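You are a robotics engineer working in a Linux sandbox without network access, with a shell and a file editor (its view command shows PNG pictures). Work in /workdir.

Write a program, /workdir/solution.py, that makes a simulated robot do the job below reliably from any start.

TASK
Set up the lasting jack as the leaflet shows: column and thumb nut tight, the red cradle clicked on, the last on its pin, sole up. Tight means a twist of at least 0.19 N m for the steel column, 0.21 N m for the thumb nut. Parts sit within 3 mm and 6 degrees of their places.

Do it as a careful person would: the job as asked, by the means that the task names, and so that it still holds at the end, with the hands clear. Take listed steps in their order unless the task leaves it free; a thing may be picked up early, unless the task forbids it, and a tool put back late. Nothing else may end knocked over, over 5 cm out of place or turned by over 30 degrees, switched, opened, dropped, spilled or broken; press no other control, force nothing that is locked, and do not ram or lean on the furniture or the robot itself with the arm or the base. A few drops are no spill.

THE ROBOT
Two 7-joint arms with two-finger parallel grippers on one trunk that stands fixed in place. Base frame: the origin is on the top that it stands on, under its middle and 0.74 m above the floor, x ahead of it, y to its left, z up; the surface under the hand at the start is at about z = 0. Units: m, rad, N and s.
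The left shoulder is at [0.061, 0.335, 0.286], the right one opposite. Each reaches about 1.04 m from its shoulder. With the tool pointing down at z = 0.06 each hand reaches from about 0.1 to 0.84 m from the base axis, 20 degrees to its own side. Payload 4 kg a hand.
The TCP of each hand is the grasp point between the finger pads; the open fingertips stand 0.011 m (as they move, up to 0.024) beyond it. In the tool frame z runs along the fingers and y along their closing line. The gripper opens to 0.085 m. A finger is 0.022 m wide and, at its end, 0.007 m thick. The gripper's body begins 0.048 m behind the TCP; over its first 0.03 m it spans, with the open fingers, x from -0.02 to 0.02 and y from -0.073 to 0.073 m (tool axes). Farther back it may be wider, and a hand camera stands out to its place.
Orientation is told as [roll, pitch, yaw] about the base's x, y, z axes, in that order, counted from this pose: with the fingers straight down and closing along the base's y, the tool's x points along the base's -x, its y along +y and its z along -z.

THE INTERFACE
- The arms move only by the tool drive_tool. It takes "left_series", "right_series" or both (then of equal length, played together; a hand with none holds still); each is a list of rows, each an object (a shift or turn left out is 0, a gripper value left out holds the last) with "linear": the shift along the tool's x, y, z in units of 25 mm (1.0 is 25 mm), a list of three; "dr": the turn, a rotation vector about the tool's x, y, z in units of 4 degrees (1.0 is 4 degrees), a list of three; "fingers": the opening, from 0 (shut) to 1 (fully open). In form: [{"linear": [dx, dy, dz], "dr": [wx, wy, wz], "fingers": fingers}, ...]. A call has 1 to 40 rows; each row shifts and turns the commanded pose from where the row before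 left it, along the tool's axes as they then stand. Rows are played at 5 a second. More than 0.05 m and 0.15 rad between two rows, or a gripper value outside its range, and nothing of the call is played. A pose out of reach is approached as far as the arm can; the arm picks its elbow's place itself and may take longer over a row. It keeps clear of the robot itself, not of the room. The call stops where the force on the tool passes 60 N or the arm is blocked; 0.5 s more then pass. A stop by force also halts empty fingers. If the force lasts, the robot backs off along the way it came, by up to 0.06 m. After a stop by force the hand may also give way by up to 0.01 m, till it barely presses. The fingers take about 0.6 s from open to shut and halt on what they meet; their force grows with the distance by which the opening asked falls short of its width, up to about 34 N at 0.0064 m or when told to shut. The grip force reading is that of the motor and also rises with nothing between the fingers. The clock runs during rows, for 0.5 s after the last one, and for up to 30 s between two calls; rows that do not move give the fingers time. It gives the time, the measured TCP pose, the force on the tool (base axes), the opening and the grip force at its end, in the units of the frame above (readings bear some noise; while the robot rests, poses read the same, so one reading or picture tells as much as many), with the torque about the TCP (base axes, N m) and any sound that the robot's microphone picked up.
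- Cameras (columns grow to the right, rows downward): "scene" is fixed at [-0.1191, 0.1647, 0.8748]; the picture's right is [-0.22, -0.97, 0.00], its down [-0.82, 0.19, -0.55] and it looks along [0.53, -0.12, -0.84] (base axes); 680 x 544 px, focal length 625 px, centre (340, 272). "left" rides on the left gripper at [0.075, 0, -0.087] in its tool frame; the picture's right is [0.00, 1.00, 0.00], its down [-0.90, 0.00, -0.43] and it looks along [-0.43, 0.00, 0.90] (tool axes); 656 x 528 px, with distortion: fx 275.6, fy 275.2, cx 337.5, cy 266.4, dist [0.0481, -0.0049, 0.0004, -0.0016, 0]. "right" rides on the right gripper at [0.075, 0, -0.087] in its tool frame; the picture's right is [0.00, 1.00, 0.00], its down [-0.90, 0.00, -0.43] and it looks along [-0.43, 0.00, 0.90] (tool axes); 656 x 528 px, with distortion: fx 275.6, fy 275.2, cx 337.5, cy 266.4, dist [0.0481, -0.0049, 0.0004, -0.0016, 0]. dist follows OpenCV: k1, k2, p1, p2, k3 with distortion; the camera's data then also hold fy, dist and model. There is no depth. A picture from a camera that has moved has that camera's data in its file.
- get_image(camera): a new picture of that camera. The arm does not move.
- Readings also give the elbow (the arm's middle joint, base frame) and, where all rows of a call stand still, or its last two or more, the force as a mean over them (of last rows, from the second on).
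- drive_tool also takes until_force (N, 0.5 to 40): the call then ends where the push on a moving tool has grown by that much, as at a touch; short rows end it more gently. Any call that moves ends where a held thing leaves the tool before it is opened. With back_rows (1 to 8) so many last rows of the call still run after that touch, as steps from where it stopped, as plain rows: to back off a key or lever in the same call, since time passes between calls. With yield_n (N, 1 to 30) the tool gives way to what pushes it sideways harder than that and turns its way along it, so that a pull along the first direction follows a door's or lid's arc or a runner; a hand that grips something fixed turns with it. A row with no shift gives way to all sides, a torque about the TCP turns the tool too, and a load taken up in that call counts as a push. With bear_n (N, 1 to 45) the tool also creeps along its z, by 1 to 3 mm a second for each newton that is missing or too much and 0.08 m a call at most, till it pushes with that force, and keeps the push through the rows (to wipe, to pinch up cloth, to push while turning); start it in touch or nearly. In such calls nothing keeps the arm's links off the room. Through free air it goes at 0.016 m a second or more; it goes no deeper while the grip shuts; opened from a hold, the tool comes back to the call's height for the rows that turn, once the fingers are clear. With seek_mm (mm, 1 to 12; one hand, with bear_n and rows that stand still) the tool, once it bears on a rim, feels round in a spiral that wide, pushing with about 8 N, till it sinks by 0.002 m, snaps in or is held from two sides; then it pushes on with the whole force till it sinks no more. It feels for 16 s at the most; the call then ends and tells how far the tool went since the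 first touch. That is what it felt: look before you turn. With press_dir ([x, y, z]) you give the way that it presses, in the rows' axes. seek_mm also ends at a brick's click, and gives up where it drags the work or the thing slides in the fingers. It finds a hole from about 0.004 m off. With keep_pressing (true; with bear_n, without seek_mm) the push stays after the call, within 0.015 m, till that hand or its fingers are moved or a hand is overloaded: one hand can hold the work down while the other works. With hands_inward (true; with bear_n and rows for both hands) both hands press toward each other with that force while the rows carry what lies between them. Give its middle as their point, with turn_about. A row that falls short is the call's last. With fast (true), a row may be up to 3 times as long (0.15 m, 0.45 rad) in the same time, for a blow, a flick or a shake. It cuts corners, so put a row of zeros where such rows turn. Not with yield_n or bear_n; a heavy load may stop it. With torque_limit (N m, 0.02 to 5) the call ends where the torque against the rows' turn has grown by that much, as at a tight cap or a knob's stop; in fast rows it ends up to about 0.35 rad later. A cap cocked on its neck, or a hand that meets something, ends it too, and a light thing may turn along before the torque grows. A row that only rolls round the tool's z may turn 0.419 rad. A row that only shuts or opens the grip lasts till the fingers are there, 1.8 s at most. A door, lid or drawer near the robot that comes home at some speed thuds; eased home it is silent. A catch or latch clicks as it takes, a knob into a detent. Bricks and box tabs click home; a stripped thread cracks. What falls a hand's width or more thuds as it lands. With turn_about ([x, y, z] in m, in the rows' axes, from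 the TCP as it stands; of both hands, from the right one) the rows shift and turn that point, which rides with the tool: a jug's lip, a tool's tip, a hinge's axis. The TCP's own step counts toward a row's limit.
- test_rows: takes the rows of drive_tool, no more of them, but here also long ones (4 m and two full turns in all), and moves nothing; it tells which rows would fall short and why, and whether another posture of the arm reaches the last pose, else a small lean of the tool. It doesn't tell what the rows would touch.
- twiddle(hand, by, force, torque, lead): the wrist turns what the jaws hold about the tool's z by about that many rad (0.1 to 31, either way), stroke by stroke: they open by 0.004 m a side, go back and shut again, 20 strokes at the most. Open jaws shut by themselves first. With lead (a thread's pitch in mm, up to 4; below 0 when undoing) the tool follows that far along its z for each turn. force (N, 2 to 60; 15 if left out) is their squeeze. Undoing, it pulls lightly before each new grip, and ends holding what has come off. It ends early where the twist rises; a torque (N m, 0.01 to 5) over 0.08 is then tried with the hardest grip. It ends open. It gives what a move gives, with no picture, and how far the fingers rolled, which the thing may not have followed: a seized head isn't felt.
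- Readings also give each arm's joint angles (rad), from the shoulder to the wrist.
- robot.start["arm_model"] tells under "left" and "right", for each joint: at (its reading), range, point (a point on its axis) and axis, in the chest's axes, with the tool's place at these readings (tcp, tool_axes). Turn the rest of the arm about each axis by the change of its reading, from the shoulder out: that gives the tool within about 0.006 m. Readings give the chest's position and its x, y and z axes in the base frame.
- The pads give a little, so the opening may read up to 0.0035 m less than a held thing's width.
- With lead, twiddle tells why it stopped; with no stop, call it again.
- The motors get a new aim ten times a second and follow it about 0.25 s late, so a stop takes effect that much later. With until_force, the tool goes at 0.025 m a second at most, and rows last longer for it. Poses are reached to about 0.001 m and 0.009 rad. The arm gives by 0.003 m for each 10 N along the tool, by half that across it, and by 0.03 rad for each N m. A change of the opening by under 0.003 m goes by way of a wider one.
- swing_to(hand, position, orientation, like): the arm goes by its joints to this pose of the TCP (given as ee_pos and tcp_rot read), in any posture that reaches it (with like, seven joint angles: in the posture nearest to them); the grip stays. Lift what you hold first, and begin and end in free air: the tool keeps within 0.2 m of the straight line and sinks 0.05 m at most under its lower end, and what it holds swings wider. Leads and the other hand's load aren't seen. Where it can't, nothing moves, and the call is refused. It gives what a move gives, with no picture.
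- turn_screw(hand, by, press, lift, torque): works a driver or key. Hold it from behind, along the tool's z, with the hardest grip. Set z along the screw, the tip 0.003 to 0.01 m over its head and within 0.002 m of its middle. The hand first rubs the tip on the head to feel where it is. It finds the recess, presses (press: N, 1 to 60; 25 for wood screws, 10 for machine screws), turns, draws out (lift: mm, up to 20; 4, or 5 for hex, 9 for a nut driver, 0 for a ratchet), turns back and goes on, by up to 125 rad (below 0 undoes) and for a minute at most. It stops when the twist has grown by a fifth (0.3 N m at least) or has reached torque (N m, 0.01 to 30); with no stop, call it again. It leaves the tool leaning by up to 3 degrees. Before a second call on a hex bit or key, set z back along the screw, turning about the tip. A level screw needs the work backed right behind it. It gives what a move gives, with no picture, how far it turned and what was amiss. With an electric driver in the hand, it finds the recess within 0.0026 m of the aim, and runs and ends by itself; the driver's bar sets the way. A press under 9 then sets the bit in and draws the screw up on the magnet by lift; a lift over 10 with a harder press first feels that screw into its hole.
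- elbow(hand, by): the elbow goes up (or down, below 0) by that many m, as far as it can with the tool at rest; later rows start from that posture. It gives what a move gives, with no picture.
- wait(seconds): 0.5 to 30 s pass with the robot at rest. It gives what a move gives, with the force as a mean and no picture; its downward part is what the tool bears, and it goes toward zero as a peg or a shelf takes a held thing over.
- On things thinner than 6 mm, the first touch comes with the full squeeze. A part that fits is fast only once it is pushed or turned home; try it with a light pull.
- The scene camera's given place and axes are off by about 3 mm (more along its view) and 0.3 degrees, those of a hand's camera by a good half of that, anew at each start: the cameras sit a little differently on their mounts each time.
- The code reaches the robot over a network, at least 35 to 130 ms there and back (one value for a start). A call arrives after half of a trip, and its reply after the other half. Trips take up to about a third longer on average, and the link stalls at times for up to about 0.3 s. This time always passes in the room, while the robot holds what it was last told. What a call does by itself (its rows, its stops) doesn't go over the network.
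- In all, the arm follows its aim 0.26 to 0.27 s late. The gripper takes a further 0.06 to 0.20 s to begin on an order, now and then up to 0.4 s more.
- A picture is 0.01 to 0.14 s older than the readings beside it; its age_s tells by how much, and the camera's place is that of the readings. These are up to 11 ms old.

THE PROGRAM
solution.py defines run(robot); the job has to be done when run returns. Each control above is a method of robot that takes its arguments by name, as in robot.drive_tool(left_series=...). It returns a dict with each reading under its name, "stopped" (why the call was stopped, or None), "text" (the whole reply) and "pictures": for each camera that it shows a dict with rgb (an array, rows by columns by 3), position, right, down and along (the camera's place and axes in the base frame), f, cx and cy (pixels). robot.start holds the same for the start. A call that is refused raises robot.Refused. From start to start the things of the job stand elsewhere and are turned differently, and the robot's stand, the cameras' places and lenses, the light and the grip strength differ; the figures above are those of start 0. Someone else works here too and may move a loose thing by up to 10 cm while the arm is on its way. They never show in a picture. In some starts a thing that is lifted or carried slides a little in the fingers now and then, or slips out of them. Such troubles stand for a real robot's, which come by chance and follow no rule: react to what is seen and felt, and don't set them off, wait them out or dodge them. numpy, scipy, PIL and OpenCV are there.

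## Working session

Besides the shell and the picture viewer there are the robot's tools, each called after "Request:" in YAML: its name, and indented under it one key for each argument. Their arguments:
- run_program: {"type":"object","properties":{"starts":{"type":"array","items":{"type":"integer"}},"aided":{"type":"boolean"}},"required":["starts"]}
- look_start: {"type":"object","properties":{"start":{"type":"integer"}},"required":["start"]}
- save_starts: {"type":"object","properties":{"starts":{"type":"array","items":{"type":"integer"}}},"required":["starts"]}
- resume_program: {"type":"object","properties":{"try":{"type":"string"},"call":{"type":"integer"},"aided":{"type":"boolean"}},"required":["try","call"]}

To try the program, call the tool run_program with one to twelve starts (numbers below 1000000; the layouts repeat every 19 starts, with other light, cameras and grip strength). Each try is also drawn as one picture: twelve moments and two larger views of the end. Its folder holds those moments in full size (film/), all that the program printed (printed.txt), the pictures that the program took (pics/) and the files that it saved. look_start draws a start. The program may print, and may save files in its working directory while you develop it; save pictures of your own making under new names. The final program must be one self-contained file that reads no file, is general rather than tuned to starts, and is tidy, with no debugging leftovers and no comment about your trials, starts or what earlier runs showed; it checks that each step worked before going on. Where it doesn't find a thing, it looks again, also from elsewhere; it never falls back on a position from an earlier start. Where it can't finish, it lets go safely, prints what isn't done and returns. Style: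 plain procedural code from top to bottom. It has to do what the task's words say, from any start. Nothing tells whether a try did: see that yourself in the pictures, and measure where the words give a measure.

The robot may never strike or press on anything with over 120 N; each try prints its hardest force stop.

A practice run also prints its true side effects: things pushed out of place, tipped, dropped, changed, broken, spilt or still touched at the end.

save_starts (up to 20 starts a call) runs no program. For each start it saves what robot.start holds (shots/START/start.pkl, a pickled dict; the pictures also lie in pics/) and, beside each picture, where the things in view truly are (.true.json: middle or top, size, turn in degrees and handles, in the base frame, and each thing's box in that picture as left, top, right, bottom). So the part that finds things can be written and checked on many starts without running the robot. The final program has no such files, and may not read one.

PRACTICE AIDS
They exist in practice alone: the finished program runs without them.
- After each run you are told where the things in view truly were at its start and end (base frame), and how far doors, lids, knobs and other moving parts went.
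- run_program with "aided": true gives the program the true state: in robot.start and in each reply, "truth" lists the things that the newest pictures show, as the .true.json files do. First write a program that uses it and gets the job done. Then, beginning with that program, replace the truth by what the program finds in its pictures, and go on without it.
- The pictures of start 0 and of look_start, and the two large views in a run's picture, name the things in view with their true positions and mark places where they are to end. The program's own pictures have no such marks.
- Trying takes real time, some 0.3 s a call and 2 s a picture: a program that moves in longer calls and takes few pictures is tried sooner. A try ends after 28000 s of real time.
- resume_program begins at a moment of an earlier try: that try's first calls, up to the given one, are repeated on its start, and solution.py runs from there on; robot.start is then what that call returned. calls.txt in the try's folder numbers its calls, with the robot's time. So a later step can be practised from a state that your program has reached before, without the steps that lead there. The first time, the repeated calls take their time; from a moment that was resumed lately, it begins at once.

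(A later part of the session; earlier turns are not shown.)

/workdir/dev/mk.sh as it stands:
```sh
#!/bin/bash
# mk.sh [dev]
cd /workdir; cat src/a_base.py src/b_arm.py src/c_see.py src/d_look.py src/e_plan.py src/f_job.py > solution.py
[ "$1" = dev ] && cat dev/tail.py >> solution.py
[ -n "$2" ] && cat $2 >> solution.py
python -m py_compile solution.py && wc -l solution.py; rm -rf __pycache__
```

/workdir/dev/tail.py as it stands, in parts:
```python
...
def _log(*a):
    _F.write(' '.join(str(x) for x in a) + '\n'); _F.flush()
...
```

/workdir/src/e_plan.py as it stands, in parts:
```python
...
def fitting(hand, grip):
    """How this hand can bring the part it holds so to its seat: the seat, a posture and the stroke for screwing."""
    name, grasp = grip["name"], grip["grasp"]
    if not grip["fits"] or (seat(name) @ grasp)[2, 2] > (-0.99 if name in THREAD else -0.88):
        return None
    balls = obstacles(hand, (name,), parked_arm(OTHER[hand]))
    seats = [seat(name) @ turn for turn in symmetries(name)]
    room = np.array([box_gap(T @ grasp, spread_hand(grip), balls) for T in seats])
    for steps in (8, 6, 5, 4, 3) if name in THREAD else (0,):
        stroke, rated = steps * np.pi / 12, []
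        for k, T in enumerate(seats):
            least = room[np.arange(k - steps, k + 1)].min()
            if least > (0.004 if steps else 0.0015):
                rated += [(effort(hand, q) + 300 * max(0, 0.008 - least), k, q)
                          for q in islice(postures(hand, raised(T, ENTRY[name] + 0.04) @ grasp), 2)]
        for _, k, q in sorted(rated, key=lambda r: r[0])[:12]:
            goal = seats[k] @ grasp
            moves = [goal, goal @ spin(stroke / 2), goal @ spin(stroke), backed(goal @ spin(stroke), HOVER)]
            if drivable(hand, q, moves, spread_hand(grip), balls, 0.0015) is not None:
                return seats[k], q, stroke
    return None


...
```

```bash
cd /workdir; cat src/f_job.py; cat dev/tail.py
```

```text
# ---------------------------------------------------------------- handling the parts

def go_in(hand, goal, grip):
    """Brings the open fingers round a part, gently."""
    set_fingers(hand, spread_for(grip))
    if not (settle(hand, backed(goal, 0.035), 0.001) and settle(hand, goal, 0.0006)):
        glide(hand, backed(goal, HOVER))
        raise Trouble(f"the fingers met something on their way to the {grip['name']}")


def close_on(hand, grip, T):
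    """Shuts the fingers on the part at T and notes how they hold it."""
    set_fingers(hand, 0)
    found = opening(hand)
    if not -0.006 < found - grip["width"] < 0.003 + 0.08 * grip["width"]:
        set_fingers(hand, spread_for(grip))
        glide(hand, backed(tool(hand), HOVER))
        raise Trouble(f"the fingers closed to {found * 1000:.0f} mm, which is not the {grip['name']}")
    # The pads turn and centre the part; only what lies along them stays as it was.
    off = inverse(T @ grip["grasp"]) @ tool(hand)
    along_pads = pose(off[:3, 3] * (1, 0, 1), turn_between(np.eye(4), off) * (0, 1, 0))
    HELD[hand] = dict(grip, grasp=grip["grasp"] @ along_pads)


def rise(hand, most=0.2):
    """Lifts the hand straight up until it and its load are clear of their neighbours."""
    T, q, balls, packed = tool(hand), joints(hand), obstacles(hand), carried_boxes(hand)
    height = 0.04
    for higher in np.arange(0.04, most, 0.02):
        q = drivable(hand, q, [raised(T, higher)], packed, balls, -1)
        if q is None:
            break
        height = higher
        if arm_gap(hand, q, packed, balls) > 0.022:
            break
    lift(hand, height)


def lift(hand, height):
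    """Lifts the held part, but leaves it where it is if it is caught."""
    stopped = glide(hand, raised(tool(hand), height), until_force=14)
    check_hold(hand)
    if stopped:
        name = HELD[hand]["name"]
        let_go(hand)
        raise Trouble(f"the {name} did not come free")


def pick_up(hand, grip, q):
    """Lifts a part after a last look at it and at its neighbours."""
    name = grip["name"]
    ready(hand)
    travel(hand, q)
    picture = take_picture(hand)
    T, worth = best_fit(name, WHERE[name], [picture])
    shifted = gap(T, WHERE[name]) > 0.004 or apart(T, WHERE[name]) > 0.1
    if worth < (0.5 if shifted else 0.42 if len(SETBACKS) < 3 else 0.3):
        lose(name)
    else:
        WHERE[name] = T
    review([picture], name)
    if shifted or MISSING:
        raise Trouble(f"the {' and the '.join(MISSING) or name} did not lie as expected")
    go_in(hand, T @ grip["grasp"], grip)
    close_on(hand, grip, T)
    del WHERE[name]
    rise(hand)


def check_grasp(hand, others=(), doubt=False):
    """Looks whether the part has slid in the fingers; one camera judges depth poorly, so in doubt two are used."""
    name, axes = HELD[hand]["name"], tool(hand)[:3, :3]
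    pictures = [take_picture(hand), *others]
    check_hold(hand)
    before = held_pose(hand)
    spread = (0.005, 0.002, 0.005, 0.08, 0.1, 0.05) if name == "last" else (0.004, 0.0003, 0.004, 0.01, 0.06, 0.01)

    def change(T, picture):
        view = inverse(camera_pose(picture))
        places = [pixels(picture, apply(view @ pose_, MODEL[name]["skin"])) for pose_ in (before, T)]
        return np.linalg.norm(places[0] - places[1], axis=1).mean()

    if not others:
        after, worth = best_fit(name, before, pictures, spread, axes)
        if not doubt and name not in ("slide", "last") and worth > 0.45 and change(after, pictures[0]) < 2.5:
            return
        pictures += look_at_load(hand)
        park(OTHER[hand])
    after, worth = best_fit(name, before, pictures, spread, axes)
    for swivel in (0.25, -0.25, 0.5, -0.5, 0.8, -0.8, 1.2, -1.2) if worth < 0.45 else ():
        turned = tool(hand) @ pose(turn=(0, swivel, 0)) @ inverse(HELD[hand]["grasp"])
        after, worth = max((after, worth), best_fit(name, turned, pictures, spread, axes), key=lambda f: f[1])
    if len(pictures) > 1 and worth > SURE and (name == "last" or change(after, pictures[0]) > 2.5
                                              or change(after, pictures[1]) > 1.2):
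        HELD[hand]["grasp"] = inverse(after) @ tool(hand)


def let_go(hand):
    """Opens the fingers a little and draws the hand back."""
    WHERE[HELD[hand]["name"]] = held_pose(hand)
    set_fingers(hand, spread_for(HELD.pop(hand)))
    glide(hand, backed(tool(hand), HOVER))


def put_down(hand, rest=np.eye(4), useful=lambda T: True):
    """Sets the held part on a free place of the bench, resting in this way if it can."""
    park(OTHER[hand])
    grip = HELD[hand]
    name, near = grip["name"], tool(hand)[:3, 3]
    others = resting_poses(name) + [lowered(name, held_pose(hand))]
    found = putting(hand, grip, near, rest, useful)
    found = found or next(filter(None, (putting(hand, grip, near, other, spots=20) for other in others)), None)
    if found is None:
        raise Trouble(f"there is no place to put the {name} down")
    T, q = found
    travel(hand, q)
    check_grasp(hand)
    if settle(hand, raised(T, 0.012) @ grip["grasp"], 0.001):
        glide(hand, raised(T, -0.006) @ grip["grasp"], 0.002, until_force=4)
    check_hold(hand)
    let_go(hand)
    WHERE[name] = pose(WHERE[name][:3, 3] * (1, 1, 0)) @ lowered(name, T)


def pass_over(giver, takes):
    """Hands the held part to the other hand, which takes it with one of these grips."""
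    taker, name = OTHER[giver], HELD[giver]["name"]
    found = meeting(giver, HELD[giver], takes)
    if found is None:
        raise Trouble(f"there is no room to pass the {name} from hand to hand")
    q_give, q_take, take = found
    travel(giver, q_give)
    if opening(taker) < OPEN - 0.003:
        set_fingers(taker, OPEN)
    travel(taker, q_take)
    check_grasp(giver, [take_picture(taker)])
    T = held_pose(giver)
    go_in(taker, T @ take["grasp"], take)
    check_hold(giver)
    close_on(taker, take, T)
    set_fingers(giver, spread_for(HELD.pop(giver)))
    glide(giver, backed(tool(giver), HOVER))
    check_grasp(taker, [take_picture(giver)])
    park(giver)


def fetch(name):
    """Gets the part into a hand that can fit it, and tells which."""
    for _ in range(5):
        plan = plan_for(name)
        hand = plan["hand"]
        pick_up(hand, plan["grip"], plan["q"])
        if "takes" in plan:
            pass_over(hand, plan["takes"])
            hand = OTHER[hand]
        if "rest" not in plan:
            return hand
        put_down(hand, plan["rest"], plan.get("useful", lambda T: True))
    raise Trouble(f"the {name} could not be brought into a hand the right way")


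def free_hands():
    """After a setback: puts down what is still held, and opens and lifts the empty hands."""
    for hand in sorted(HANDS, key=HELD.__contains__):
        check_hold(hand)
        if hand in HELD:
            put_down(hand)
        elif tool(hand)[2, 3] < 0.3:
            set_fingers(hand, max(opening(hand), 0.03))
            goal = raised(tool(hand), max(0.0, 0.2 - tool(hand)[2, 3]))
            if drivable(hand, joints(hand), [goal], carried_boxes(hand), obstacles(hand), 0.002) is not None:
                glide(hand, goal)


# ---------------------------------------------------------------- fitting the parts

def off_seat(name, T):
    """How far a pose is beside and above the part's seat, and by what angle it is turned from it."""
    shift = centre(name, T) - centre(name, seat(name))
    if MODEL[name]["round"]:
        angle = np.arccos(np.clip(T[2, 2], -1, 1))
    else:
        angle = min(apart(T, seat(name) @ turn) for turn in symmetries(name))
    return np.linalg.norm(shift[:2]), shift[2], angle


def started(name, T, height):
    """Whether the part at T is in line with its seat and less than this height above it."""
    beside, above, angle = off_seat(name, T)
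    return beside < 0.0025 and -0.004 < above < height and angle < 0.08


def insert(hand, target):
    """Lowers the held part onto its stud or into its hole, as far as it slides."""
    name, planned = HELD[hand]["name"], tool(hand)
    stop = THREAD[name][0] if name in THREAD else 0.0
    enough = ENTRY[name] - 0.002 if name == "cradle" else stop + 0.0015

    def above():
        check_hold(hand)
        return off_seat(name, held_pose(hand))[1]

    for width in (0, 3, 5, 7):
        check_grasp(hand, doubt=width > 0)
        grasp = HELD[hand]["grasp"]
        if apart(target @ grasp, planned) > 0.25:
            raise Trouble(f"the {name} has turned in the fingers")
        if settle(hand, raised(target, ENTRY[name] + 0.004) @ grasp):
            glide(hand, raised(target, stop - 0.003) @ grasp, 0.003, until_force=4)
        if above() > enough and (width or above() < ENTRY[name] - 0.003):
            drive(hand, [{}] * 10, bear_n=10, seek_mm=max(width, 2), press_dir=(-tool(hand)[2, :3]).tolist())
            check_grasp(hand)
        if above() < enough + 0.001:
            return
        lift(hand, max(0.01, ENTRY[name] + 0.025 - above()))
    raise Trouble(f"the {name} did not go onto its place")


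def take_in_place(name):
    """Grips a part that already sits on its stud or peg; gives the hand, its pose at the seat and the stroke."""
    for hand, grip in product(HANDS, grips(name, seat(name))[:1]):
        found = fitting(hand, grip)
        if found:
            target, q, stroke = found
            ready(hand)
            travel(hand, q)
            T = raised(target, off_seat(name, WHERE[name])[1])
            go_in(hand, T @ grip["grasp"], grip)
            close_on(hand, grip, T)
            del WHERE[name]
            return hand, target, stroke
    raise Trouble(f"no hand can reach the {name} on the jack")


def screw_down(hand, target, stroke):
    """Screws the held part home stroke by stroke; tells whether it bore the twist that counts as tight."""
    grip = HELD[hand]
    travel_left, pitch, tight = THREAD[grip["name"]]
    start = pointing(np.r_[target[:2, 3], tool(hand)[2, 3]], -UP, unit(tool(hand)[:3, 1] * (1, 1, 0)))
    lowest = start[2, 3] - min(travel_left, max(0.0, off_seat(grip["name"], held_pose(hand))[1]) + 0.001)
    snug = 0.12  # a twist that the free thread doesn't take

    def twist():
        check_hold(hand)
        return READ[hand + "_ft_torque"][2]

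    def reach_back():
        here = tool(hand)
        back = rows_between(here, here @ spin(turn_between(here, start)[2]), turn_step=0.4)
        drive(hand, [{"fingers": spread_for(grip) / OPEN}] + back + [{}] * 2)
        glide(hand, start)

    def run_down():
        """A quick stroke; tells whether it met resistance."""
        reach_back()
        end = backed(start, -0.0005 - pitch * stroke / (2 * np.pi)) @ spin(stroke)
        rows = [{"fingers": 0}] + rows_between(start, end, turn_step=0.35) + [{}]
        stopped = drive(hand, rows, torque_limit=0.25)["stopped"]
        start[2, 3] = max(lowest, start[2, 3] - pitch * abs(turn_between(start, tool(hand))[2]) / (2 * np.pi))
        return twist() > snug or stopped

    def tighten():
        """A stroke in small steps, from which the hand doesn't spring back; gives the most twist read at rest."""
        reach_back()
        set_fingers(hand, 0)
        most = 0.0
        for _ in range(9):
            if most < tight + 0.12:
                drive(hand, rows_between(start, start @ spin(0.085), turn_step=0.045) + [{}])
                most = max(most, twist())
        return most

    borne = []
    for _ in range(int(1.5 * travel_left / pitch * 2 * np.pi / stroke) + 6):
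        if borne and borne[-1] > snug or run_down():
            borne.append(tighten())
            if max(borne) > tight + 0.12 or sum(most > snug for most in borne) > 4:
                break
    return max(borne, default=0) > tight + 0.05


def press_home(hand):
    """Presses the held cradle down until it clicks; tells whether it did or holds against a light pull."""
    for force in (10, 18, 26):
        if not {"snap", "click"} & set(HEARD):
            drive(hand, [{}] * 6, bear_n=force, press_dir=(-tool(hand)[2, :3]).tolist())
    if {"snap", "click"} & set(HEARD):
        return True
    glide(hand, raised(tool(hand), 0.004), until_force=2.5)
    held = glide(hand, raised(tool(hand), 0.004), 0.001, until_force=2.5)
    return bool(held)


def confirm(name, hand):
    """Checks in pictures that the part sits at its place."""
    set_fingers(hand, OPEN)
    pictures = [take_picture(hand)]
    for _ in range(3):
        T, worth = on_its_way(name, pictures)
        if worth > SURE and started(name, T, 0.0025):
            return
        pictures += look_again(centre(name, seat(name)), 0.25, pictures)
    lose(name)
    raise Trouble(f"the {name} is not seen at its place")


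def fit(name):
    """Does one step of the leaflet and checks it."""
    HEARD.clear()
    for lost in sorted(MISSING, key=lambda other: other != name):
        search(lost)
    fastened = name in THREAD or name == "cradle"
    if not fastened and started(name, WHERE[name], 0.0025):
        return
    if fastened and started(name, WHERE[name], ENTRY[name] - 0.001):
        hand, target, stroke = take_in_place(name)
    else:
        hand = fetch(name)
        found = fitting(hand, HELD[hand])
        if found is None:
            raise Trouble(f"the {hand} hand cannot bring the {name} to its place")
        target, q, stroke = found
        travel(hand, q)
        insert(hand, target)
    try:
        fast = screw_down(hand, target, stroke) if name in THREAD else not fastened or press_home(hand)
    finally:
        if hand in HELD:
            let_go(hand)
    WHERE[name] = seat(name)
    confirm(name, hand)
    if not fast:
        raise Trouble(f"the {name} is not fast yet")


def assemble():
    """Works through the steps in their order, with fresh attempts where one fails."""
    for name in ORDER:
        SETBACKS.clear()
        while name not in DONE:
            try:
                if SETBACKS:
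                    free_hands()
                fit(name)
                WHERE[name] = seat(name)
                DONE.append(name)
            except Trouble as trouble:
                print(f"Setback: {trouble}.")
                SETBACKS.append(trouble)
                if len(SETBACKS) > 9:
                    raise


def withdraw():
    """Leaves nothing in the hands and takes both arms away from the work."""
    for step, *arguments in ((free_hands,), (free_hands,), (park, "left"), (park, "right")):
        try:
            if step is park or HELD:
                step(*arguments)
        except Trouble as trouble:
            print(f"While withdrawing: {trouble}.")


def run(robot):
    for state in (READ, MOUNT, ROOM, WHERE, HELD, MISSING, DONE, SETBACKS):
        state.clear()
    LINK["robot"] = robot
    READ.update(robot.start)
    learn_arms(robot.start)
    ROOM["planes"] = np.array([np.r_[UP, 0]])
    try:
        survey()
        assemble()
    except Trouble as trouble:
        print(f"Giving up: {trouble}.")
    withdraw()
    missing = [name for name in ORDER if name not in DONE]
    print(f"Not done: {', '.join(missing)}." if missing else "The jack is set up.")


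# ================================================================ DEV LOGGING
import pickle as _pk, time as _tm, traceback as _tb, copy as _cp
_F = open('log.txt', 'w'); _N = [0, 0]; _TRUE = {}
_NAMES = {'brass pin':'pin','toe slide':'slide','black spacer':'spacer','green last':'last','steel column':'column','thumb nut':'nut','toe cradle':'cradle','pin holder':'holder','leaflet':'leaflet'}
np.set_printoptions(precision=3, suppress=True, linewidth=220)
def _log(*a):
    _F.write(' '.join(str(x) for x in a) + '\n'); _F.flush()
def _mm(v): return '[' + ' '.join('%.1f' % (x * 1000) for x in v) + ']'
def _dg(v): return '[' + ' '.join('%.1f' % np.degrees(x) for x in v) + ']'
def _P(T): return 'None' if T is None else _mm(T[:3, 3]) + ' tilt %.1f yaw %.1f' % (np.degrees(np.arccos(np.clip(T[2, 2], -1, 1))), np.degrees(np.arctan2(T[1, 0], T[0, 0])))
def _vs(name, T):
    t = _TRUE.get(name)
    if t is None or T is None: return ''
    V = MODEL[name]['vertices']; c = apply(T, (V.max(0) + V.min(0)) / 2)
    return ' | err ' + _mm(c - t['centre']) + ' true tilt %s yaw %s' % (t.get('tilt'), t.get('yaw'))
_call0 = call
def call(control, **k):
    try: r = _call0(control, **k)
    except Trouble as e:
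        _N[1] += 0; _log('   REFUSED', control, e); raise
    _N[1] += 1
    h = k.get('hand') or k.get('camera') or ('left' if 'left_series' in k else 'right')
    if r.get('truth'):
        tr = r['truth']; tr = tr['things'] if isinstance(tr, dict) else tr
        for t in tr: _TRUE[_NAMES.get(t['name'], t['name'])] = t
    o = {a: b for a, b in k.items() if a not in ('left_series', 'right_series', 'hand', 'camera', 'position', 'orientation', 'like')}
    s = '   #%d %.1f %s %s%s' % (_N[1], READ['clock'], control[:5], h[0], len(k.get(h + '_series', ())) or '')
    if h in HANDS and control != 'get_image':
        s += ' p%s r%s F%s T%s w%.1f g%.0f' % (_mm(r[h + '_ee_pos']), _dg(r[h + '_tcp_rot']), r[h + '_contact_force'], r[h + '_ft_torque'], r[h + '_grip_width'] * 1000, r[h + '_grip_force'])
    extra = {a: b for a, b in r.items() if not a.startswith(('left', 'right', 'chest')) and a not in ('clock', 'stopped', 'text', 'pictures', 'truth')}
    _log(s, o or '', extra or '', ('STOP ' + str(r['stopped'])[:110]) if r['stopped'] else '')
    if 'seek_mm' in k or 'bear_n' in k or extra: _log('      TEXT', [l for l in r['text'].split('\n') if not l.startswith(('left', 'right', 'chest', 'clock'))][:4])
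    if control == 'get_image':
        p = r['pictures'][k['camera']]
        _pk.dump({**p, 'rgb': cv2.imencode('.png', p['rgb'])[1], 'cam': k['camera'], 'read': {a: b for a, b in READ.items() if a.startswith(('left', 'right'))}, 'truth': r.get('truth'), 'call': _N[1],
                  'state': _cp.deepcopy(dict(MOUNT=MOUNT, ROOM=ROOM, WHERE=WHERE, HELD=HELD, MISSING=MISSING, DONE=DONE))}, open('v%03d.pkl' % _N[0], 'wb'))
        _log('      PIC v%03d' % _N[0]); _N[0] += 1
    return r
def _wrap(name, after=None, before=None):
    if name not in globals(): return
    f = globals()[name]
    def g(*a, **k):
        if before: _log('>', name, before(*a, **k))
        t0 = _tm.process_time()
        try: r = f(*a, **k)
        except Trouble as e:
            if before or not getattr(e, 'seen', 0): _log('!!', name, 'TROUBLE', e)
            e.seen = 1; raise
        if after: _log('<', name, after(r, *a, **k), 'cpu %.1f' % (_tm.process_time() - t0))
        return r
    globals()[name] = g
def _plan(r, name, *a):
    return name + ' ' + ('None' if r is None else '%s %s %s w%.0f tilt %.0f q %s' % (r['grip']['name'], [k for k in r if k in ('takes', 'rest', 'useful')], r['hand'], r['grip']['width'] * 1000, np.degrees(np.arccos(np.clip(-(WHERE.get(name, np.eye(4)) @ r['grip']['grasp'])[2, 2], -1, 1))), r['q']))
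_wrap('find', lambda r, n, *a: '%s %s %.2f%s' % (n, _P(r[0]), r[1], _vs(n, r[0])))
_wrap('calibrate', lambda r, p: _P(WHERE['plate']) + ' agr %.2f ' % agreement('plate', WHERE['plate'], p[-6:]) + ' '.join(c + _mm(M[:3, 3]) + _dg(turn_between(np.eye(4), M)) for c, M in MOUNT.items()))
_wrap('map_bench', lambda r, p: '%s leaflet %s' % (ROOM['bench'].ravel(), _P(WHERE.get('leaflet'))))
_wrap('plan_for', _plan)
_G0 = {}
def _g0(h, *a): _G0[h] = HELD[h]['grasp']; return h + ' ' + HELD[h]['name']
def _ab(h): return 'off seat %s' % _mm(off_seat(HELD[h]['name'], held_pose(h))) if h in HELD else ''
_wrap('check_grasp', lambda r, h, *a: 'part moved in tool axes %s %s%s -> %s' % (_mm(apply(inverse(HELD[h]['grasp']), MODEL[HELD[h]['name']]['centre']) - apply(inverse(_G0[h]), MODEL[HELD[h]['name']]['centre'])), _dg(turn_between(_G0[h], HELD[h]['grasp'])), _vs(HELD[h]['name'], held_pose(h)), _P(held_pose(h))), _g0)
_wrap('close_on', lambda r, h, g, T: '%s w %.1f %s%s' % (g['name'], opening(h) * 1000, _P(T), _vs(g['name'], T)))
_wrap('pick_up', lambda r, h, g, q: '%s missing %s' % (g['name'], list(MISSING)), lambda h, g, q: '%s %s %s' % (h, g['name'], _P(WHERE[g['name']])))
_wrap('search', lambda r, n: n + _P(WHERE.get(n)) + _vs(n, WHERE.get(n)), lambda n: n)
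_wrap('insert', lambda r, h, t: _ab(h), lambda h, t: h + ' ' + _P(t))
_wrap('screw_down', lambda r, h, *a: '%s %s' % (r, _ab(h)), lambda h, t, s: '%.2f' % s)
_wrap('press_home', lambda r, h, *a: '%s %s' % (r, _ab(h)))
_wrap('on_its_way', lambda r, n, *a: '%s %.2f off seat %s%s' % (n, r[1], _mm(off_seat(n, r[0])), _vs(n, r[0])))
_wrap('look_at_load', lambda r, h: len(r))
_wrap('lose', lambda r, n: n)
_bf0 = best_fit
def best_fit(name, T, pictures, *a, **k):
    r = _bf0(name, T, pictures, *a, **k)
    import sys
    if sys._getframe(1).f_code.co_name in ('pick_up', 'check_grasp', 'search'): _log('  fit', name, '%.2f moved' % r[1], _mm(centre(name, r[0]) - centre(name, T)), '%.1f' % np.degrees(apart(T, r[0])), _vs(name, r[0]))
    return r
_wrap('fitting', None); _wrap('travel', None); _wrap('go_in', None)
_wrap('put_down', lambda r, *a: '', lambda h, *a: h)
_wrap('pass_over', lambda r, *a: '', lambda h, *a: h)
_wrap('take_in_place', lambda r, *a: '', lambda h, *a: h)
_wrap('free_hands', lambda r, *a: '', lambda *a: '')
_wrap('fit', lambda r, n: n, lambda n: '=========== ' + n)
_run0 = run
def run(robot):
    _pk.dump({k: v for k, v in robot.start.items() if k != 'pictures'}, open('start.pkl', 'wb'))
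    try: _run0(robot)
    except Exception:
        _log(_tb.format_exc()); print(_tb.format_exc()[-400:])
    _log('END', READ['clock'], 'cpu', _tm.process_time())
```

```bash
cd /workdir; sed -i 's/(-0.99 if name in THREAD else -0.88)/(-0.997 if name in THREAD else -0.88)/' src/e_plan.py; dev/mk.sh dev; cat dev/fake.py | head -60; cat dev/lg.sh; timeout 500 python dev/fake.py 0 2 15 2>&1 | tail -12
```

```text
2008 solution.py
"""kinematic stand-in: checks the planner on the layouts without physics or pictures"""
import sys,os; os.environ['OMP_NUM_THREADS']=os.environ['OPENBLAS_NUM_THREADS']='1'; sys.path.insert(0,'/workdir/dev')
from data import *
exec(source(ALL)); G=globals(); cv2.setNumThreads(1)
np.set_printoptions(precision=2,suppress=True,linewidth=200)
class Fake:
    class Refused(Exception): pass
    def __init__(s,st): s.start=st; s.q={h:np.array(st[h+'_joint angles']) for h in HANDS}; s.w={h:OPEN for h in HANDS}; s.t=0; s.expect={}
    def reply(s,stopped=None):
        r={'stopped':stopped,'heard':'snap','clock':s.t}
        for h in HANDS:
            T=forward(h,s.q[h])[0]
            r.update({h+'_ee_pos':T[:3,3],h+'_tcp_rot':Rotation.from_matrix((T@DOWN)[:3,:3]).as_euler('xyz'),h+'_joint angles':s.q[h].copy(),h+'_grip_width':s.w[h],h+'_ft_torque':[0,0,0.4]})
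        return r
    def swing_to(s,hand,position,like,orientation):
        s.t+=1+np.abs(np.array(like)-s.q[hand]).max()*3; s.q[hand]=np.array(like); return s.reply()
    def drive_tool(s,**k):
        h='left' if 'left_series' in k else 'right'; rows=k[h+'_series']; assert len(rows)<=40,len(rows); T=forward(h,s.q[h])[0]; s.t+=0.5+0.2*len(rows)
        for r in rows:
            d=np.array(r.get('dr',[0,0,0]))*np.radians(4); l=np.array(r.get('linear',[0,0,0]))*0.025
            assert np.linalg.norm(l)<=0.05 and (np.linalg.norm(d)<=0.15 or (np.abs(d[:2]).max()<1e-6 and abs(d[2])<0.419)),(l,d)
            T=T@pose(l,d); s.q[h]=follow(h,s.q[h],T)
            if not within_range(h,s.q[h],0): LOG.append('RANGE %s %s'%(h,s.q[h]))
            if 'fingers' in r: s.w[h]=r['fingers']*OPEN if r['fingers']>0 else s.expect.get(h,0)
        return s.reply('torque' if k.get('torque_limit') and RANDOM.random()<0.3 else None)
LOG=[]
take_picture=lambda c:dict(camera=c,place=tool(c if c!='scene' else 'left')@pose(CAMERA_AT)@CAMERA_AXES)
refine=lambda n,T,*a,**k:T
agreement=lambda *a:0.9
best_fit=lambda n,T,*a,**k:(T,0.9)
on_its_way=lambda n,p:(seat(n),0.9)
pixels=lambda p,l:l[...,:2]
review=lambda *a:None
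look_at_load=lambda h:look(OTHER[h],centre(HELD[h]["name"],held_pose(h)),0.24,lambda R:R[2,2]*-1)
calibrate=lambda p:None
find=lambda n,*a:(TRUE[n],0.9)
def map_bench(p):
    WHERE['leaflet']=TRUE['leaflet']; ROOM['bench']=np.array([[-0.65,-0.36],[0.65,0.49]]); P=WHERE['plate']; wall=-P[:3,1]
    ROOM['planes']=np.array([np.r_[UP,0],np.r_[wall,0.49-wall@P[:3,3]]]); return True
_close=close_on
def close_on(hand,grip,T):
    LINK['robot'].expect[hand]=grip['width']; _close(hand,grip,T)
    LOG.append('%s:%s%.0f/%.0f'%(grip['name'][:3],hand[0].upper(),np.degrees(np.arccos(-tool(hand)[2,2])),grip['width']*1000))
    if grip['name'] in WHERE and grip['name'] in WHERE: pass
_sd=screw_down
def screw_down(h,t,s): LOG.append('s%.1f'%s); return _sd(h,t,s)
_pd=put_down
def put_down(*a): LOG.append('PUT'); _pd(*a)
def insert(hand,target):
    n=HELD[hand]['name']; settle(hand,raised(target,THREAD[n][0] if n in THREAD else 0)@HELD[hand]['grasp'])
_print=print
def print(*a):
    if len(a)==1: LOG.append('<%s>'%a[0])
def trial(s,change=None,order=None):
    global TRUE,ORDER
    for k in (READ,MOUNT,ROOM,WHERE,HELD,MISSING,DONE,LOG): k.clear()
    st=pickle.load(open(f'/workdir/shots/{s}/start.pkl','rb')); TRUE=truths(s,G); TRUE.setdefault('spacer',pose((0.3,-0.33,0))); READ.update(st); learn_arms(st)
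    if change: change(TRUE)
    t0=time.time(); r=Fake(st)
    try: run(r)
#!/bin/bash
# lg.sh RUN_start from-pattern count
f=$(ls -d /workdir/runs/$1)/log.txt
grep -v "get_i\|TEXT \['taken\|drive [lr]2 \|TEXT \[\"stopped in\|^      PIC" $f | sed -e 's/{.stopped in row.*} STOP/STOP/; s/{.stopped (.*} STOP/STOP/; s/stopped in row/row/; s/(right hand)//; s/(left hand)//; s/the force on the tool changed by as much.*/FORCE/; s/, /,/g' | grep -m1 -A${3:-40} -- "$2" | cut -c1-${4:-190}
0 col:R0/33 s2.1 pin:L0/9 sli:R6/18 spa:R0/26 nut:R0/32 s1.6 cra:R0/22 las:L0/55 las:R90/54 <The jack is set up.> | sim 350 cpu 25
2 col:R0/33 s2.1 pin:R0/9 sli:L0/18 spa:L0/26 nut:L6/32 PUT nut:L0/32 s1.6 cra:L0/22 las:R11/55 las:L96/54 <The jack is set up.> | sim 368 cpu 27
15 col:R6/33 PUT col:R0/33 s2.1 pin:R0/9 sli:R0/18 spa:L0/26 nut:L0/32 s1.6 cra:L0/22 las:L0/55 las:R90/54 <The jack is set up.> | sim 372 cpu 38
```

Request:
run_program:
  starts: [4,7,8,9,10,11,12,13]
  aided: true

```text
start 4: the program ran to its end; ended at 166 s after 65 calls; force stops 0; side effects: jack column is still touched; picture: runs/021_start4/film.png
truly, at the start (base frame, m): brass pin middle [0.078, 0.082, 0.026], turned 119.0 degrees; toe slide middle [0.269, -0.095, 0.057], turned 0.0 degrees; black spacer middle [0.359, -0.276, 0.005], turned -64.0 degrees; green last middle [0.264, 0.462, 0.033], turned 0.0 degrees; steel column middle [0.264, 0.2, 0.038], turned 78.0 degrees; thumb nut middle [0.156, 0.045, 0.009], turned -87.0 degrees; toe cradle middle [0.393, -0.15, 0.011], turned 133.0 degrees; leaflet middle [0.561, 0.001, 0.133], turned -93.0 degrees; pin holder middle [0.33, 0.28, 0.008], turned -85.0 degrees
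truly, at the end (base frame, m): brass pin middle [0.078, 0.082, 0.026], turned 119.0 degrees; toe slide middle [0.269, -0.095, 0.057], turned 0.0 degrees; black spacer middle [0.359, -0.276, 0.005], turned -64.0 degrees; green last middle [0.264, 0.462, 0.033], turned 0.0 degrees; steel column middle [0.24, 0.125, 0.105], turned 78.0 degrees; thumb nut middle [0.156, 0.045, 0.009], turned -87.0 degrees; toe cradle middle [0.393, -0.15, 0.011], turned 133.0 degrees; pin holder middle [0.33, 0.28, 0.008], turned -85.0 degrees; leaflet middle [0.561, 0.001, 0.133], turned -93.0 degrees
  File "solution.py", line 1964, in g
    try: r = f(*a, **k)
             ~^^^^^^^^^
  File "solution.py", line 1743, in insert
    check_grasp(hand, doubt=width > 0)
    ~~~~~~~~~~~^^^^^^^^^^^^^^^^^^^^^^^
  File "solution.py", line 1962, in g
    if before: _log('>', name, before(*a, **k))
                               ~~~~~~^^^^^^^^^
TypeError: _g0() got an unexpected keyword argument 'doubt'

start 7: the program ran to its end; ended at 185 s after 66 calls; force stops 0; side effects: jack column is still touched; picture: runs/021_start7/film.png
truly, at the start (base frame, m): brass pin middle [0.728, -0.17, 0.026], turned 163.0 degrees; toe slide middle [0.223, 0.012, 0.057], turned 5.0 degrees; black spacer middle [0.199, -0.093, 0.005], turned 57.0 degrees; green last middle [0.608, 0.185, 0.033], turned -84.0 degrees; steel column middle [0.432, 0.195, 0.038], turned -85.0 degrees; thumb nut middle [0.166, 0.198, 0.009], turned 177.0 degrees; toe cradle middle [0.427, -0.116, 0.011], turned -51.0 degrees; leaflet middle [0.471, -0.275, 0.133], turned 175.0 degrees; pin holder middle [0.68, -0.03, 0.008], turned -175.0 degrees
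truly, at the end (base frame, m): brass pin middle [0.728, -0.17, 0.026], turned 163.0 degrees; toe slide middle [0.223, 0.012, 0.057], turned 5.0 degrees; black spacer middle [0.199, -0.093, 0.005], turned 57.0 degrees; green last middle [0.608, 0.185, 0.033], turned -84.0 degrees; steel column middle [0.525, 0.058, 0.106], turned -100.0 degrees; thumb nut middle [0.166, 0.198, 0.009], turned 177.0 degrees; toe cradle middle [0.427, -0.116, 0.011], turned -51.0 degrees; pin holder middle [0.68, -0.03, 0.008], turned -175.0 degrees; leaflet middle [0.471, -0.275, 0.133], turned 175.0 degrees
  File "solution.py", line 1964, in g
    try: r = f(*a, **k)
             ~^^^^^^^^^
  File "solution.py", line 1743, in insert
    check_grasp(hand, doubt=width > 0)
    ~~~~~~~~~~~^^^^^^^^^^^^^^^^^^^^^^^
  File "solution.py", line 1962, in g
    if before: _log('>', name, before(*a, **k))
                               ~~~~~~^^^^^^^^^
TypeError: _g0() got an unexpected keyword argument 'doubt'

start 8: the program ran to its end; ended at 167 s after 65 calls; force stops 0; side effects: jack column is still touched; picture: runs/021_start8/film.png
truly, at the start (base frame, m): brass pin middle [0.387, 0.106, 0.026], turned 146.0 degrees; toe slide middle [0.284, -0.163, 0.057], turned 145.0 degrees; black spacer middle [0.342, -0.264, 0.005], turned 25.0 degrees; green last middle [0.507, 0.38, 0.033], turned -22.0 degrees; steel column middle [0.39, 0.217, 0.038], turned -8.0 degrees; thumb nut middle [0.376, -0.179, 0.009], turned -113.0 degrees; toe cradle middle [0.253, -0.061, 0.011], turned -82.0 degrees; leaflet middle [0.594, -0.012, 0.133], turned -72.0 degrees; pin holder middle [0.38, 0.33, 0.008], turned -85.0 degrees
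truly, at the end (base frame, m): brass pin middle [0.387, 0.106, 0.026], turned 146.0 degrees; toe slide middle [0.284, -0.163, 0.057], turned 145.0 degrees; black spacer middle [0.342, -0.264, 0.005], turned 25.0 degrees; green last middle [0.507, 0.38, 0.033], turned -22.0 degrees; steel column middle [0.29, 0.175, 0.106], turned -8.0 degrees; thumb nut middle [0.376, -0.179, 0.009], turned -113.0 degrees; toe cradle middle [0.253, -0.061, 0.011], turned -82.0 degrees; pin holder middle [0.38, 0.33, 0.008], turned -85.0 degrees; leaflet middle [0.594, -0.012, 0.133], turned -72.0 degrees
  File "solution.py", line 1964, in g
    try: r = f(*a, **k)
             ~^^^^^^^^^
  File "solution.py", line 1743, in insert
    check_grasp(hand, doubt=width > 0)
    ~~~~~~~~~~~^^^^^^^^^^^^^^^^^^^^^^^
  File "solution.py", line 1962, in g
    if before: _log('>', name, before(*a, **k))
                               ~~~~~~^^^^^^^^^
TypeError: _g0() got an unexpected keyword argument 'doubt'

start 9: the program ran to its end; ended at 227 s after 91 calls; force stops 0; side effects: jack column is still touched; picture: runs/021_start9/film.png
truly, at the start (base frame, m): brass pin middle [0.431, 0.16, 0.026], turned 28.0 degrees; toe slide middle [0.45, 0.077, 0.057], turned -158.0 degrees; black spacer middle [0.219, -0.003, 0.005], turned -60.0 degrees; green last middle [0.321, 0.636, 0.033], turned 173.0 degrees; steel column middle [0.365, 0.259, 0.038], turned 51.0 degrees; thumb nut middle [0.383, -0.16, 0.009], turned -161.0 degrees; toe cradle middle [0.162, -0.24, 0.011], turned -92.0 degrees; pin holder middle [0.38, 0.43, 0.008], turned -85.0 degrees; leaflet middle [0.639, 0.199, 0.133], turned -96.0 degrees
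truly, at the end (base frame, m): brass pin middle [0.431, 0.16, 0.026], turned 28.0 degrees; toe slide middle [0.45, 0.077, 0.057], turned -158.0 degrees; black spacer middle [0.219, -0.003, 0.005], turned -60.0 degrees; green last middle [0.321, 0.636, 0.033], turned 173.0 degrees; steel column middle [0.29, 0.275, 0.106], turned 44.0 degrees; thumb nut middle [0.383, -0.16, 0.009], turned -161.0 degrees; toe cradle middle [0.162, -0.24, 0.011], turned -92.0 degrees; pin holder middle [0.38, 0.43, 0.008], turned -85.0 degrees; leaflet middle [0.639, 0.199, 0.133], turned -96.0 degrees
Setback: the column slipped out of the fingers.
  File "solution.py", line 1964, in g
    try: r = f(*a, **k)
             ~^^^^^^^^^
  File "solution.py", line 1743, in insert
    check_grasp(hand, doubt=width > 0)
    ~~~~~~~~~~~^^^^^^^^^^^^^^^^^^^^^^^
  File "solution.py", line 1962, in g
    if before: _log('>', name, before(*a, **k))
                               ~~~~~~^^^^^^^^^
TypeError: _g0() got an unexpected keyword argument 'doubt'

start 10: the program ran to its end; ended at 169 s after 66 calls; force stops 0; side effects: jack column is still touched; picture: runs/021_start10/film.png
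truly, at the start (base frame, m): brass pin middle [0.131, 0.258, 0.026], turned 157.0 degrees; toe slide middle [0.302, -0.124, 0.057], turned 129.0 degrees; black spacer middle [0.093, 0.038, 0.005], turned 110.0 degrees; green last middle [0.292, 0.502, 0.033], turned 7.0 degrees; steel column middle [0.118, 0.133, 0.038], turned -23.0 degrees; thumb nut middle [0.165, -0.099, 0.009], turned 74.0 degrees; toe cradle middle [0.249, -0.234, 0.011], turned -102.0 degrees; leaflet middle [0.526, -0.025, 0.133], turned -90.0 degrees; pin holder middle [0.28, 0.33, 0.008], turned -85.0 degrees
truly, at the end (base frame, m): brass pin middle [0.131, 0.258, 0.026], turned 157.0 degrees; toe slide middle [0.302, -0.124, 0.057], turned 129.0 degrees; black spacer middle [0.093, 0.038, 0.005], turned 110.0 degrees; green last middle [0.292, 0.502, 0.033], turned 7.0 degrees; steel column middle [0.19, 0.175, 0.105], turned -38.0 degrees; thumb nut middle [0.165, -0.099, 0.009], turned 74.0 degrees; toe cradle middle [0.249, -0.234, 0.011], turned -102.0 degrees; pin holder middle [0.28, 0.33, 0.008], turned -85.0 degrees; leaflet middle [0.526, -0.025, 0.133], turned -90.0 degrees
  File "solution.py", line 1964, in g
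    try: r = f(*a, **k)
             ~^^^^^^^^^
  File "solution.py", line 1743, in insert
    check_grasp(hand, doubt=width > 0)
    ~~~~~~~~~~~^^^^^^^^^^^^^^^^^^^^^^^
  File "solution.py", line 1962, in g
    if before: _log('>', name, before(*a, **k))
                               ~~~~~~^^^^^^^^^
TypeError: _g0() got an unexpected keyword argument 'doubt'

start 11: the program ran to its end; ended at 171 s after 65 calls; force stops 0; side effects: jack column is still touched; picture: runs/021_start11/film.png
truly, at the start (base frame, m): brass pin middle [0.387, 0.04, 0.026], turned 156.0 degrees; toe slide middle [0.09, -0.221, 0.057], turned -140.0 degrees; black spacer middle [0.12, 0.022, 0.005], turned -105.0 degrees; green last middle [0.372, 0.476, 0.033], turned 157.0 degrees; steel column middle [0.257, 0.303, 0.038], turned 40.0 degrees; thumb nut middle [0.345, -0.173, 0.009], turned 165.0 degrees; toe cradle middle [0.291, -0.323, 0.011], turned 53.0 degrees; leaflet middle [0.622, 0.19, 0.133], turned -96.0 degrees; pin holder middle [0.38, 0.33, 0.008], turned -85.0 degrees
truly, at the end (base frame, m): brass pin middle [0.387, 0.04, 0.026], turned 156.0 degrees; toe slide middle [0.09, -0.221, 0.057], turned -140.0 degrees; black spacer middle [0.12, 0.022, 0.005], turned -105.0 degrees; green last middle [0.372, 0.476, 0.033], turned 157.0 degrees; steel column middle [0.289, 0.175, 0.105], turned 25.0 degrees; thumb nut middle [0.345, -0.173, 0.009], turned 165.0 degrees; toe cradle middle [0.291, -0.323, 0.011], turned 53.0 degrees; pin holder middle [0.38, 0.33, 0.008], turned -85.0 degrees; leaflet middle [0.622, 0.19, 0.133], turned -96.0 degrees
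  File "solution.py", line 1964, in g
    try: r = f(*a, **k)
             ~^^^^^^^^^
  File "solution.py", line 1743, in insert
    check_grasp(hand, doubt=width > 0)
    ~~~~~~~~~~~^^^^^^^^^^^^^^^^^^^^^^^
  File "solution.py", line 1962, in g
    if before: _log('>', name, before(*a, **k))
                               ~~~~~~^^^^^^^^^
TypeError: _g0() got an unexpected keyword argument 'doubt'

start 12: the program ran to its end; ended at 167 s after 63 calls; force stops 0; side effects: jack column is still touched; picture: runs/021_start12/film.png
truly, at the start (base frame, m): brass pin middle [0.195, 0.14, 0.026], turned 19.0 degrees; toe slide middle [0.172, 0.015, 0.057], turned -38.0 degrees; black spacer middle [0.394, -0.15, 0.005], turned -119.0 degrees; green last middle [0.224, 0.336, 0.033], turned 127.0 degrees; steel column middle [0.358, 0.186, 0.038], turned 84.0 degrees; thumb nut middle [0.32, -0.143, 0.009], turned 131.0 degrees; toe cradle middle [0.249, -0.092, 0.011], turned 95.0 degrees; pin holder middle [0.38, 0.33, 0.008], turned -85.0 degrees; leaflet middle [0.617, 0.056, 0.133], turned -99.0 degrees
truly, at the end (base frame, m): brass pin middle [0.195, 0.14, 0.026], turned 19.0 degrees; toe slide middle [0.172, 0.015, 0.057], turned -38.0 degrees; black spacer middle [0.394, -0.15, 0.005], turned -119.0 degrees; green last middle [0.224, 0.336, 0.033], turned 127.0 degrees; steel column middle [0.289, 0.175, 0.106], turned 84.0 degrees; thumb nut middle [0.32, -0.143, 0.009], turned 131.0 degrees; toe cradle middle [0.249, -0.092, 0.011], turned 95.0 degrees; pin holder middle [0.38, 0.33, 0.008], turned -85.0 degrees; leaflet middle [0.617, 0.056, 0.133], turned -99.0 degrees
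  File "solution.py", line 1964, in g
    try: r = f(*a, **k)
             ~^^^^^^^^^
  File "solution.py", line 1743, in insert
    check_grasp(hand, doubt=width > 0)
    ~~~~~~~~~~~^^^^^^^^^^^^^^^^^^^^^^^
  File "solution.py", line 1962, in g
    if before: _log('>', name, before(*a, **k))
                               ~~~~~~^^^^^^^^^
TypeError: _g0() got an unexpected keyword argument 'doubt'

start 13: the program ran to its end; ended at 184 s after 67 calls; force stops 0; side effects: jack column is still touched; picture: runs/021_start13/film.png
truly, at the start (base frame, m): brass pin middle [0.753, 0.007, 0.026], turned 78.0 degrees; toe slide middle [0.21, 0.243, 0.057], turned 19.0 degrees; black spacer middle [0.419, 0.184, 0.005], turned 48.0 degrees; green last middle [0.876, 0.007, 0.033], turned 130.0 degrees; steel column middle [0.519, 0.164, 0.038], turned -49.0 degrees; thumb nut middle [0.348, -0.079, 0.009], turned -131.0 degrees; toe cradle middle [0.201, -0.008, 0.011], turned 162.0 degrees; leaflet middle [0.463, -0.286, 0.133], turned 175.0 degrees; pin holder middle [0.68, -0.03, 0.008], turned -175.0 degrees
truly, at the end (base frame, m): brass pin middle [0.753, 0.007, 0.026], turned 78.0 degrees; toe slide middle [0.21, 0.243, 0.057], turned 19.0 degrees; black spacer middle [0.419, 0.184, 0.005], turned 48.0 degrees; green last middle [0.876, 0.007, 0.033], turned 130.0 degrees; steel column middle [0.525, 0.06, 0.105], turned -64.0 degrees; thumb nut middle [0.348, -0.079, 0.009], turned -131.0 degrees; toe cradle middle [0.201, -0.008, 0.011], turned 162.0 degrees; pin holder middle [0.68, -0.03, 0.008], turned -175.0 degrees; leaflet middle [0.463, -0.286, 0.133], turned 175.0 degrees
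  File "solution.py", line 1964, in g
    try: r = f(*a, **k)
             ~^^^^^^^^^
  File "solution.py", line 1743, in insert
    check_grasp(hand, doubt=width > 0)
    ~~~~~~~~~~~^^^^^^^^^^^^^^^^^^^^^^^
  File "solution.py", line 1962, in g
    if before: _log('>', name, before(*a, **k))
                               ~~~~~~^^^^^^^^^
TypeError: _g0() got an unexpected keyword argument 'doubt'
```

```bash
cd /workdir; python - <<'E'
p='dev/tail.py'; s=open(p).read()
s=s.replace("""    def g(*a, **k):
        if before: _log('>', name, before(*a, **k))""","""    def safe(fn, *a):
        try: return fn(*a)
        except Exception as e: return 'LOGERR %r' % e
    def g(*a, **k):
        if before: _log('>', name, safe(before, *a), k or '')""")
s=s.replace("if after: _log('<', name, after(r, *a, **k), 'cpu","if after: _log('<', name, safe(after, r, *a), 'cpu")
open(p,'w').write(s)
E
dev/mk.sh dev
```

```text
2011 solution.py
```

Request:
run_program:
  starts: [4,9]
  aided: true

```text
start 4: the program ran to its end; ended at 953 s after 432 calls; force stops 0; side effects: none; picture: runs/022_start4/film.png
truly, at the start (base frame, m): brass pin middle [0.078, 0.082, 0.026], turned 119.0 degrees; toe slide middle [0.269, -0.095, 0.057], turned 0.0 degrees; black spacer middle [0.359, -0.276, 0.005], turned -64.0 degrees; green last middle [0.264, 0.462, 0.033], turned 0.0 degrees; steel column middle [0.264, 0.2, 0.038], turned 78.0 degrees; thumb nut middle [0.156, 0.045, 0.009], turned -87.0 degrees; toe cradle middle [0.393, -0.15, 0.011], turned 133.0 degrees; leaflet middle [0.561, 0.001, 0.133], turned -93.0 degrees; pin holder middle [0.33, 0.28, 0.008], turned -85.0 degrees
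truly, at the end (base frame, m): brass pin middle [0.24, 0.125, 0.097], turned 108.0 degrees; toe slide middle [0.24, -0.007, 0.073], turned -90.0 degrees; black spacer middle [0.24, -0.039, 0.03], turned -49.0 degrees; green last middle [0.241, 0.083, 0.132], turned 0.0 degrees; steel column middle [0.24, 0.125, 0.054], turned 78.0 degrees; thumb nut middle [0.24, -0.038, 0.044], turned -141.0 degrees; toe cradle middle [0.24, 0.028, 0.131], turned 90.0 degrees
The jack is set up.

start 9: the program ran to its end; ended at 881 s after 413 calls; force stops 0; side effects: none; picture: runs/022_start9/film.png
truly, at the start (base frame, m): brass pin middle [0.431, 0.16, 0.026], turned 28.0 degrees; toe slide middle [0.45, 0.077, 0.057], turned -158.0 degrees; black spacer middle [0.219, -0.003, 0.005], turned -60.0 degrees; green last middle [0.321, 0.636, 0.033], turned 173.0 degrees; steel column middle [0.365, 0.259, 0.038], turned 51.0 degrees; thumb nut middle [0.383, -0.16, 0.009], turned -161.0 degrees; toe cradle middle [0.162, -0.24, 0.011], turned -92.0 degrees; pin holder middle [0.38, 0.43, 0.008], turned -85.0 degrees; leaflet middle [0.639, 0.199, 0.133], turned -96.0 degrees
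truly, at the end (base frame, m): brass pin middle [0.29, 0.275, 0.097], turned 42.0 degrees; toe slide middle [0.29, 0.144, 0.073], turned -90.0 degrees; black spacer middle [0.289, 0.112, 0.03], turned -105.0 degrees; green last middle [0.29, 0.233, 0.132], turned 0.0 degrees; steel column middle [0.29, 0.275, 0.054], turned 52.0 degrees; thumb nut middle [0.29, 0.112, 0.044], turned -152.0 degrees; toe cradle middle [0.29, 0.179, 0.131], turned -90.0 degrees
The jack is set up.
```

```bash
cd /workdir; cat dev/ins.py | head -30; python dev/ins.py 022 | cut -c1-200 | head -60; grep -h "TROUBLE\|LOGERR" runs/022*/log.txt | head
```

```text
import sys,glob,re
for d in sorted(glob.glob('/workdir/runs/%s_start*'%sys.argv[1]),key=lambda d:int(d.split('start')[1])):
    out=[];name=''
    for l in open(d+'/log.txt'):
        if l.startswith('> fit ====='): name=l.split()[-1]
        if l.startswith('> insert'): out.append(' '+name[:3]+':')
        if 'seek_mm' in l and l.startswith('   #'): out.append('S')
        if l.startswith('< insert'): out.append('%s'%re.search(r'\[(\S+) (\S+)',l).group(2) if '[' in l else '')
        if l.startswith('!! insert'): out.append('FAIL')
        if l.startswith('< on_its_way'): out.append('(%s %s)'%(l.split()[3],re.search(r'\[(\S+) (\S+) (\S+)\]',l).group(2)))
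    print(d.split('/')[-1],''.join(out))
022_start4  col:7.2(0.56 0.7) pin:0.3(0.54 -0.3) sli:0.1(0.50 -1.0) spa:0.2(0.68 -1.5) nut:7.4(0.64 0.9) cra:-0.1(0.85 -0.4) las:S1.4(0.89 2.2)
022_start9  col:7.2(0.66 1.4) pin:S1.9(0.55 1.3) sli:-0.0(0.49 -0.3) spa:-0.0(0.75 -1.1) nut:7.6(0.64 1.0) cra:-0.2(0.82 -1.0) las:S2.0(0.87 1.7)
```

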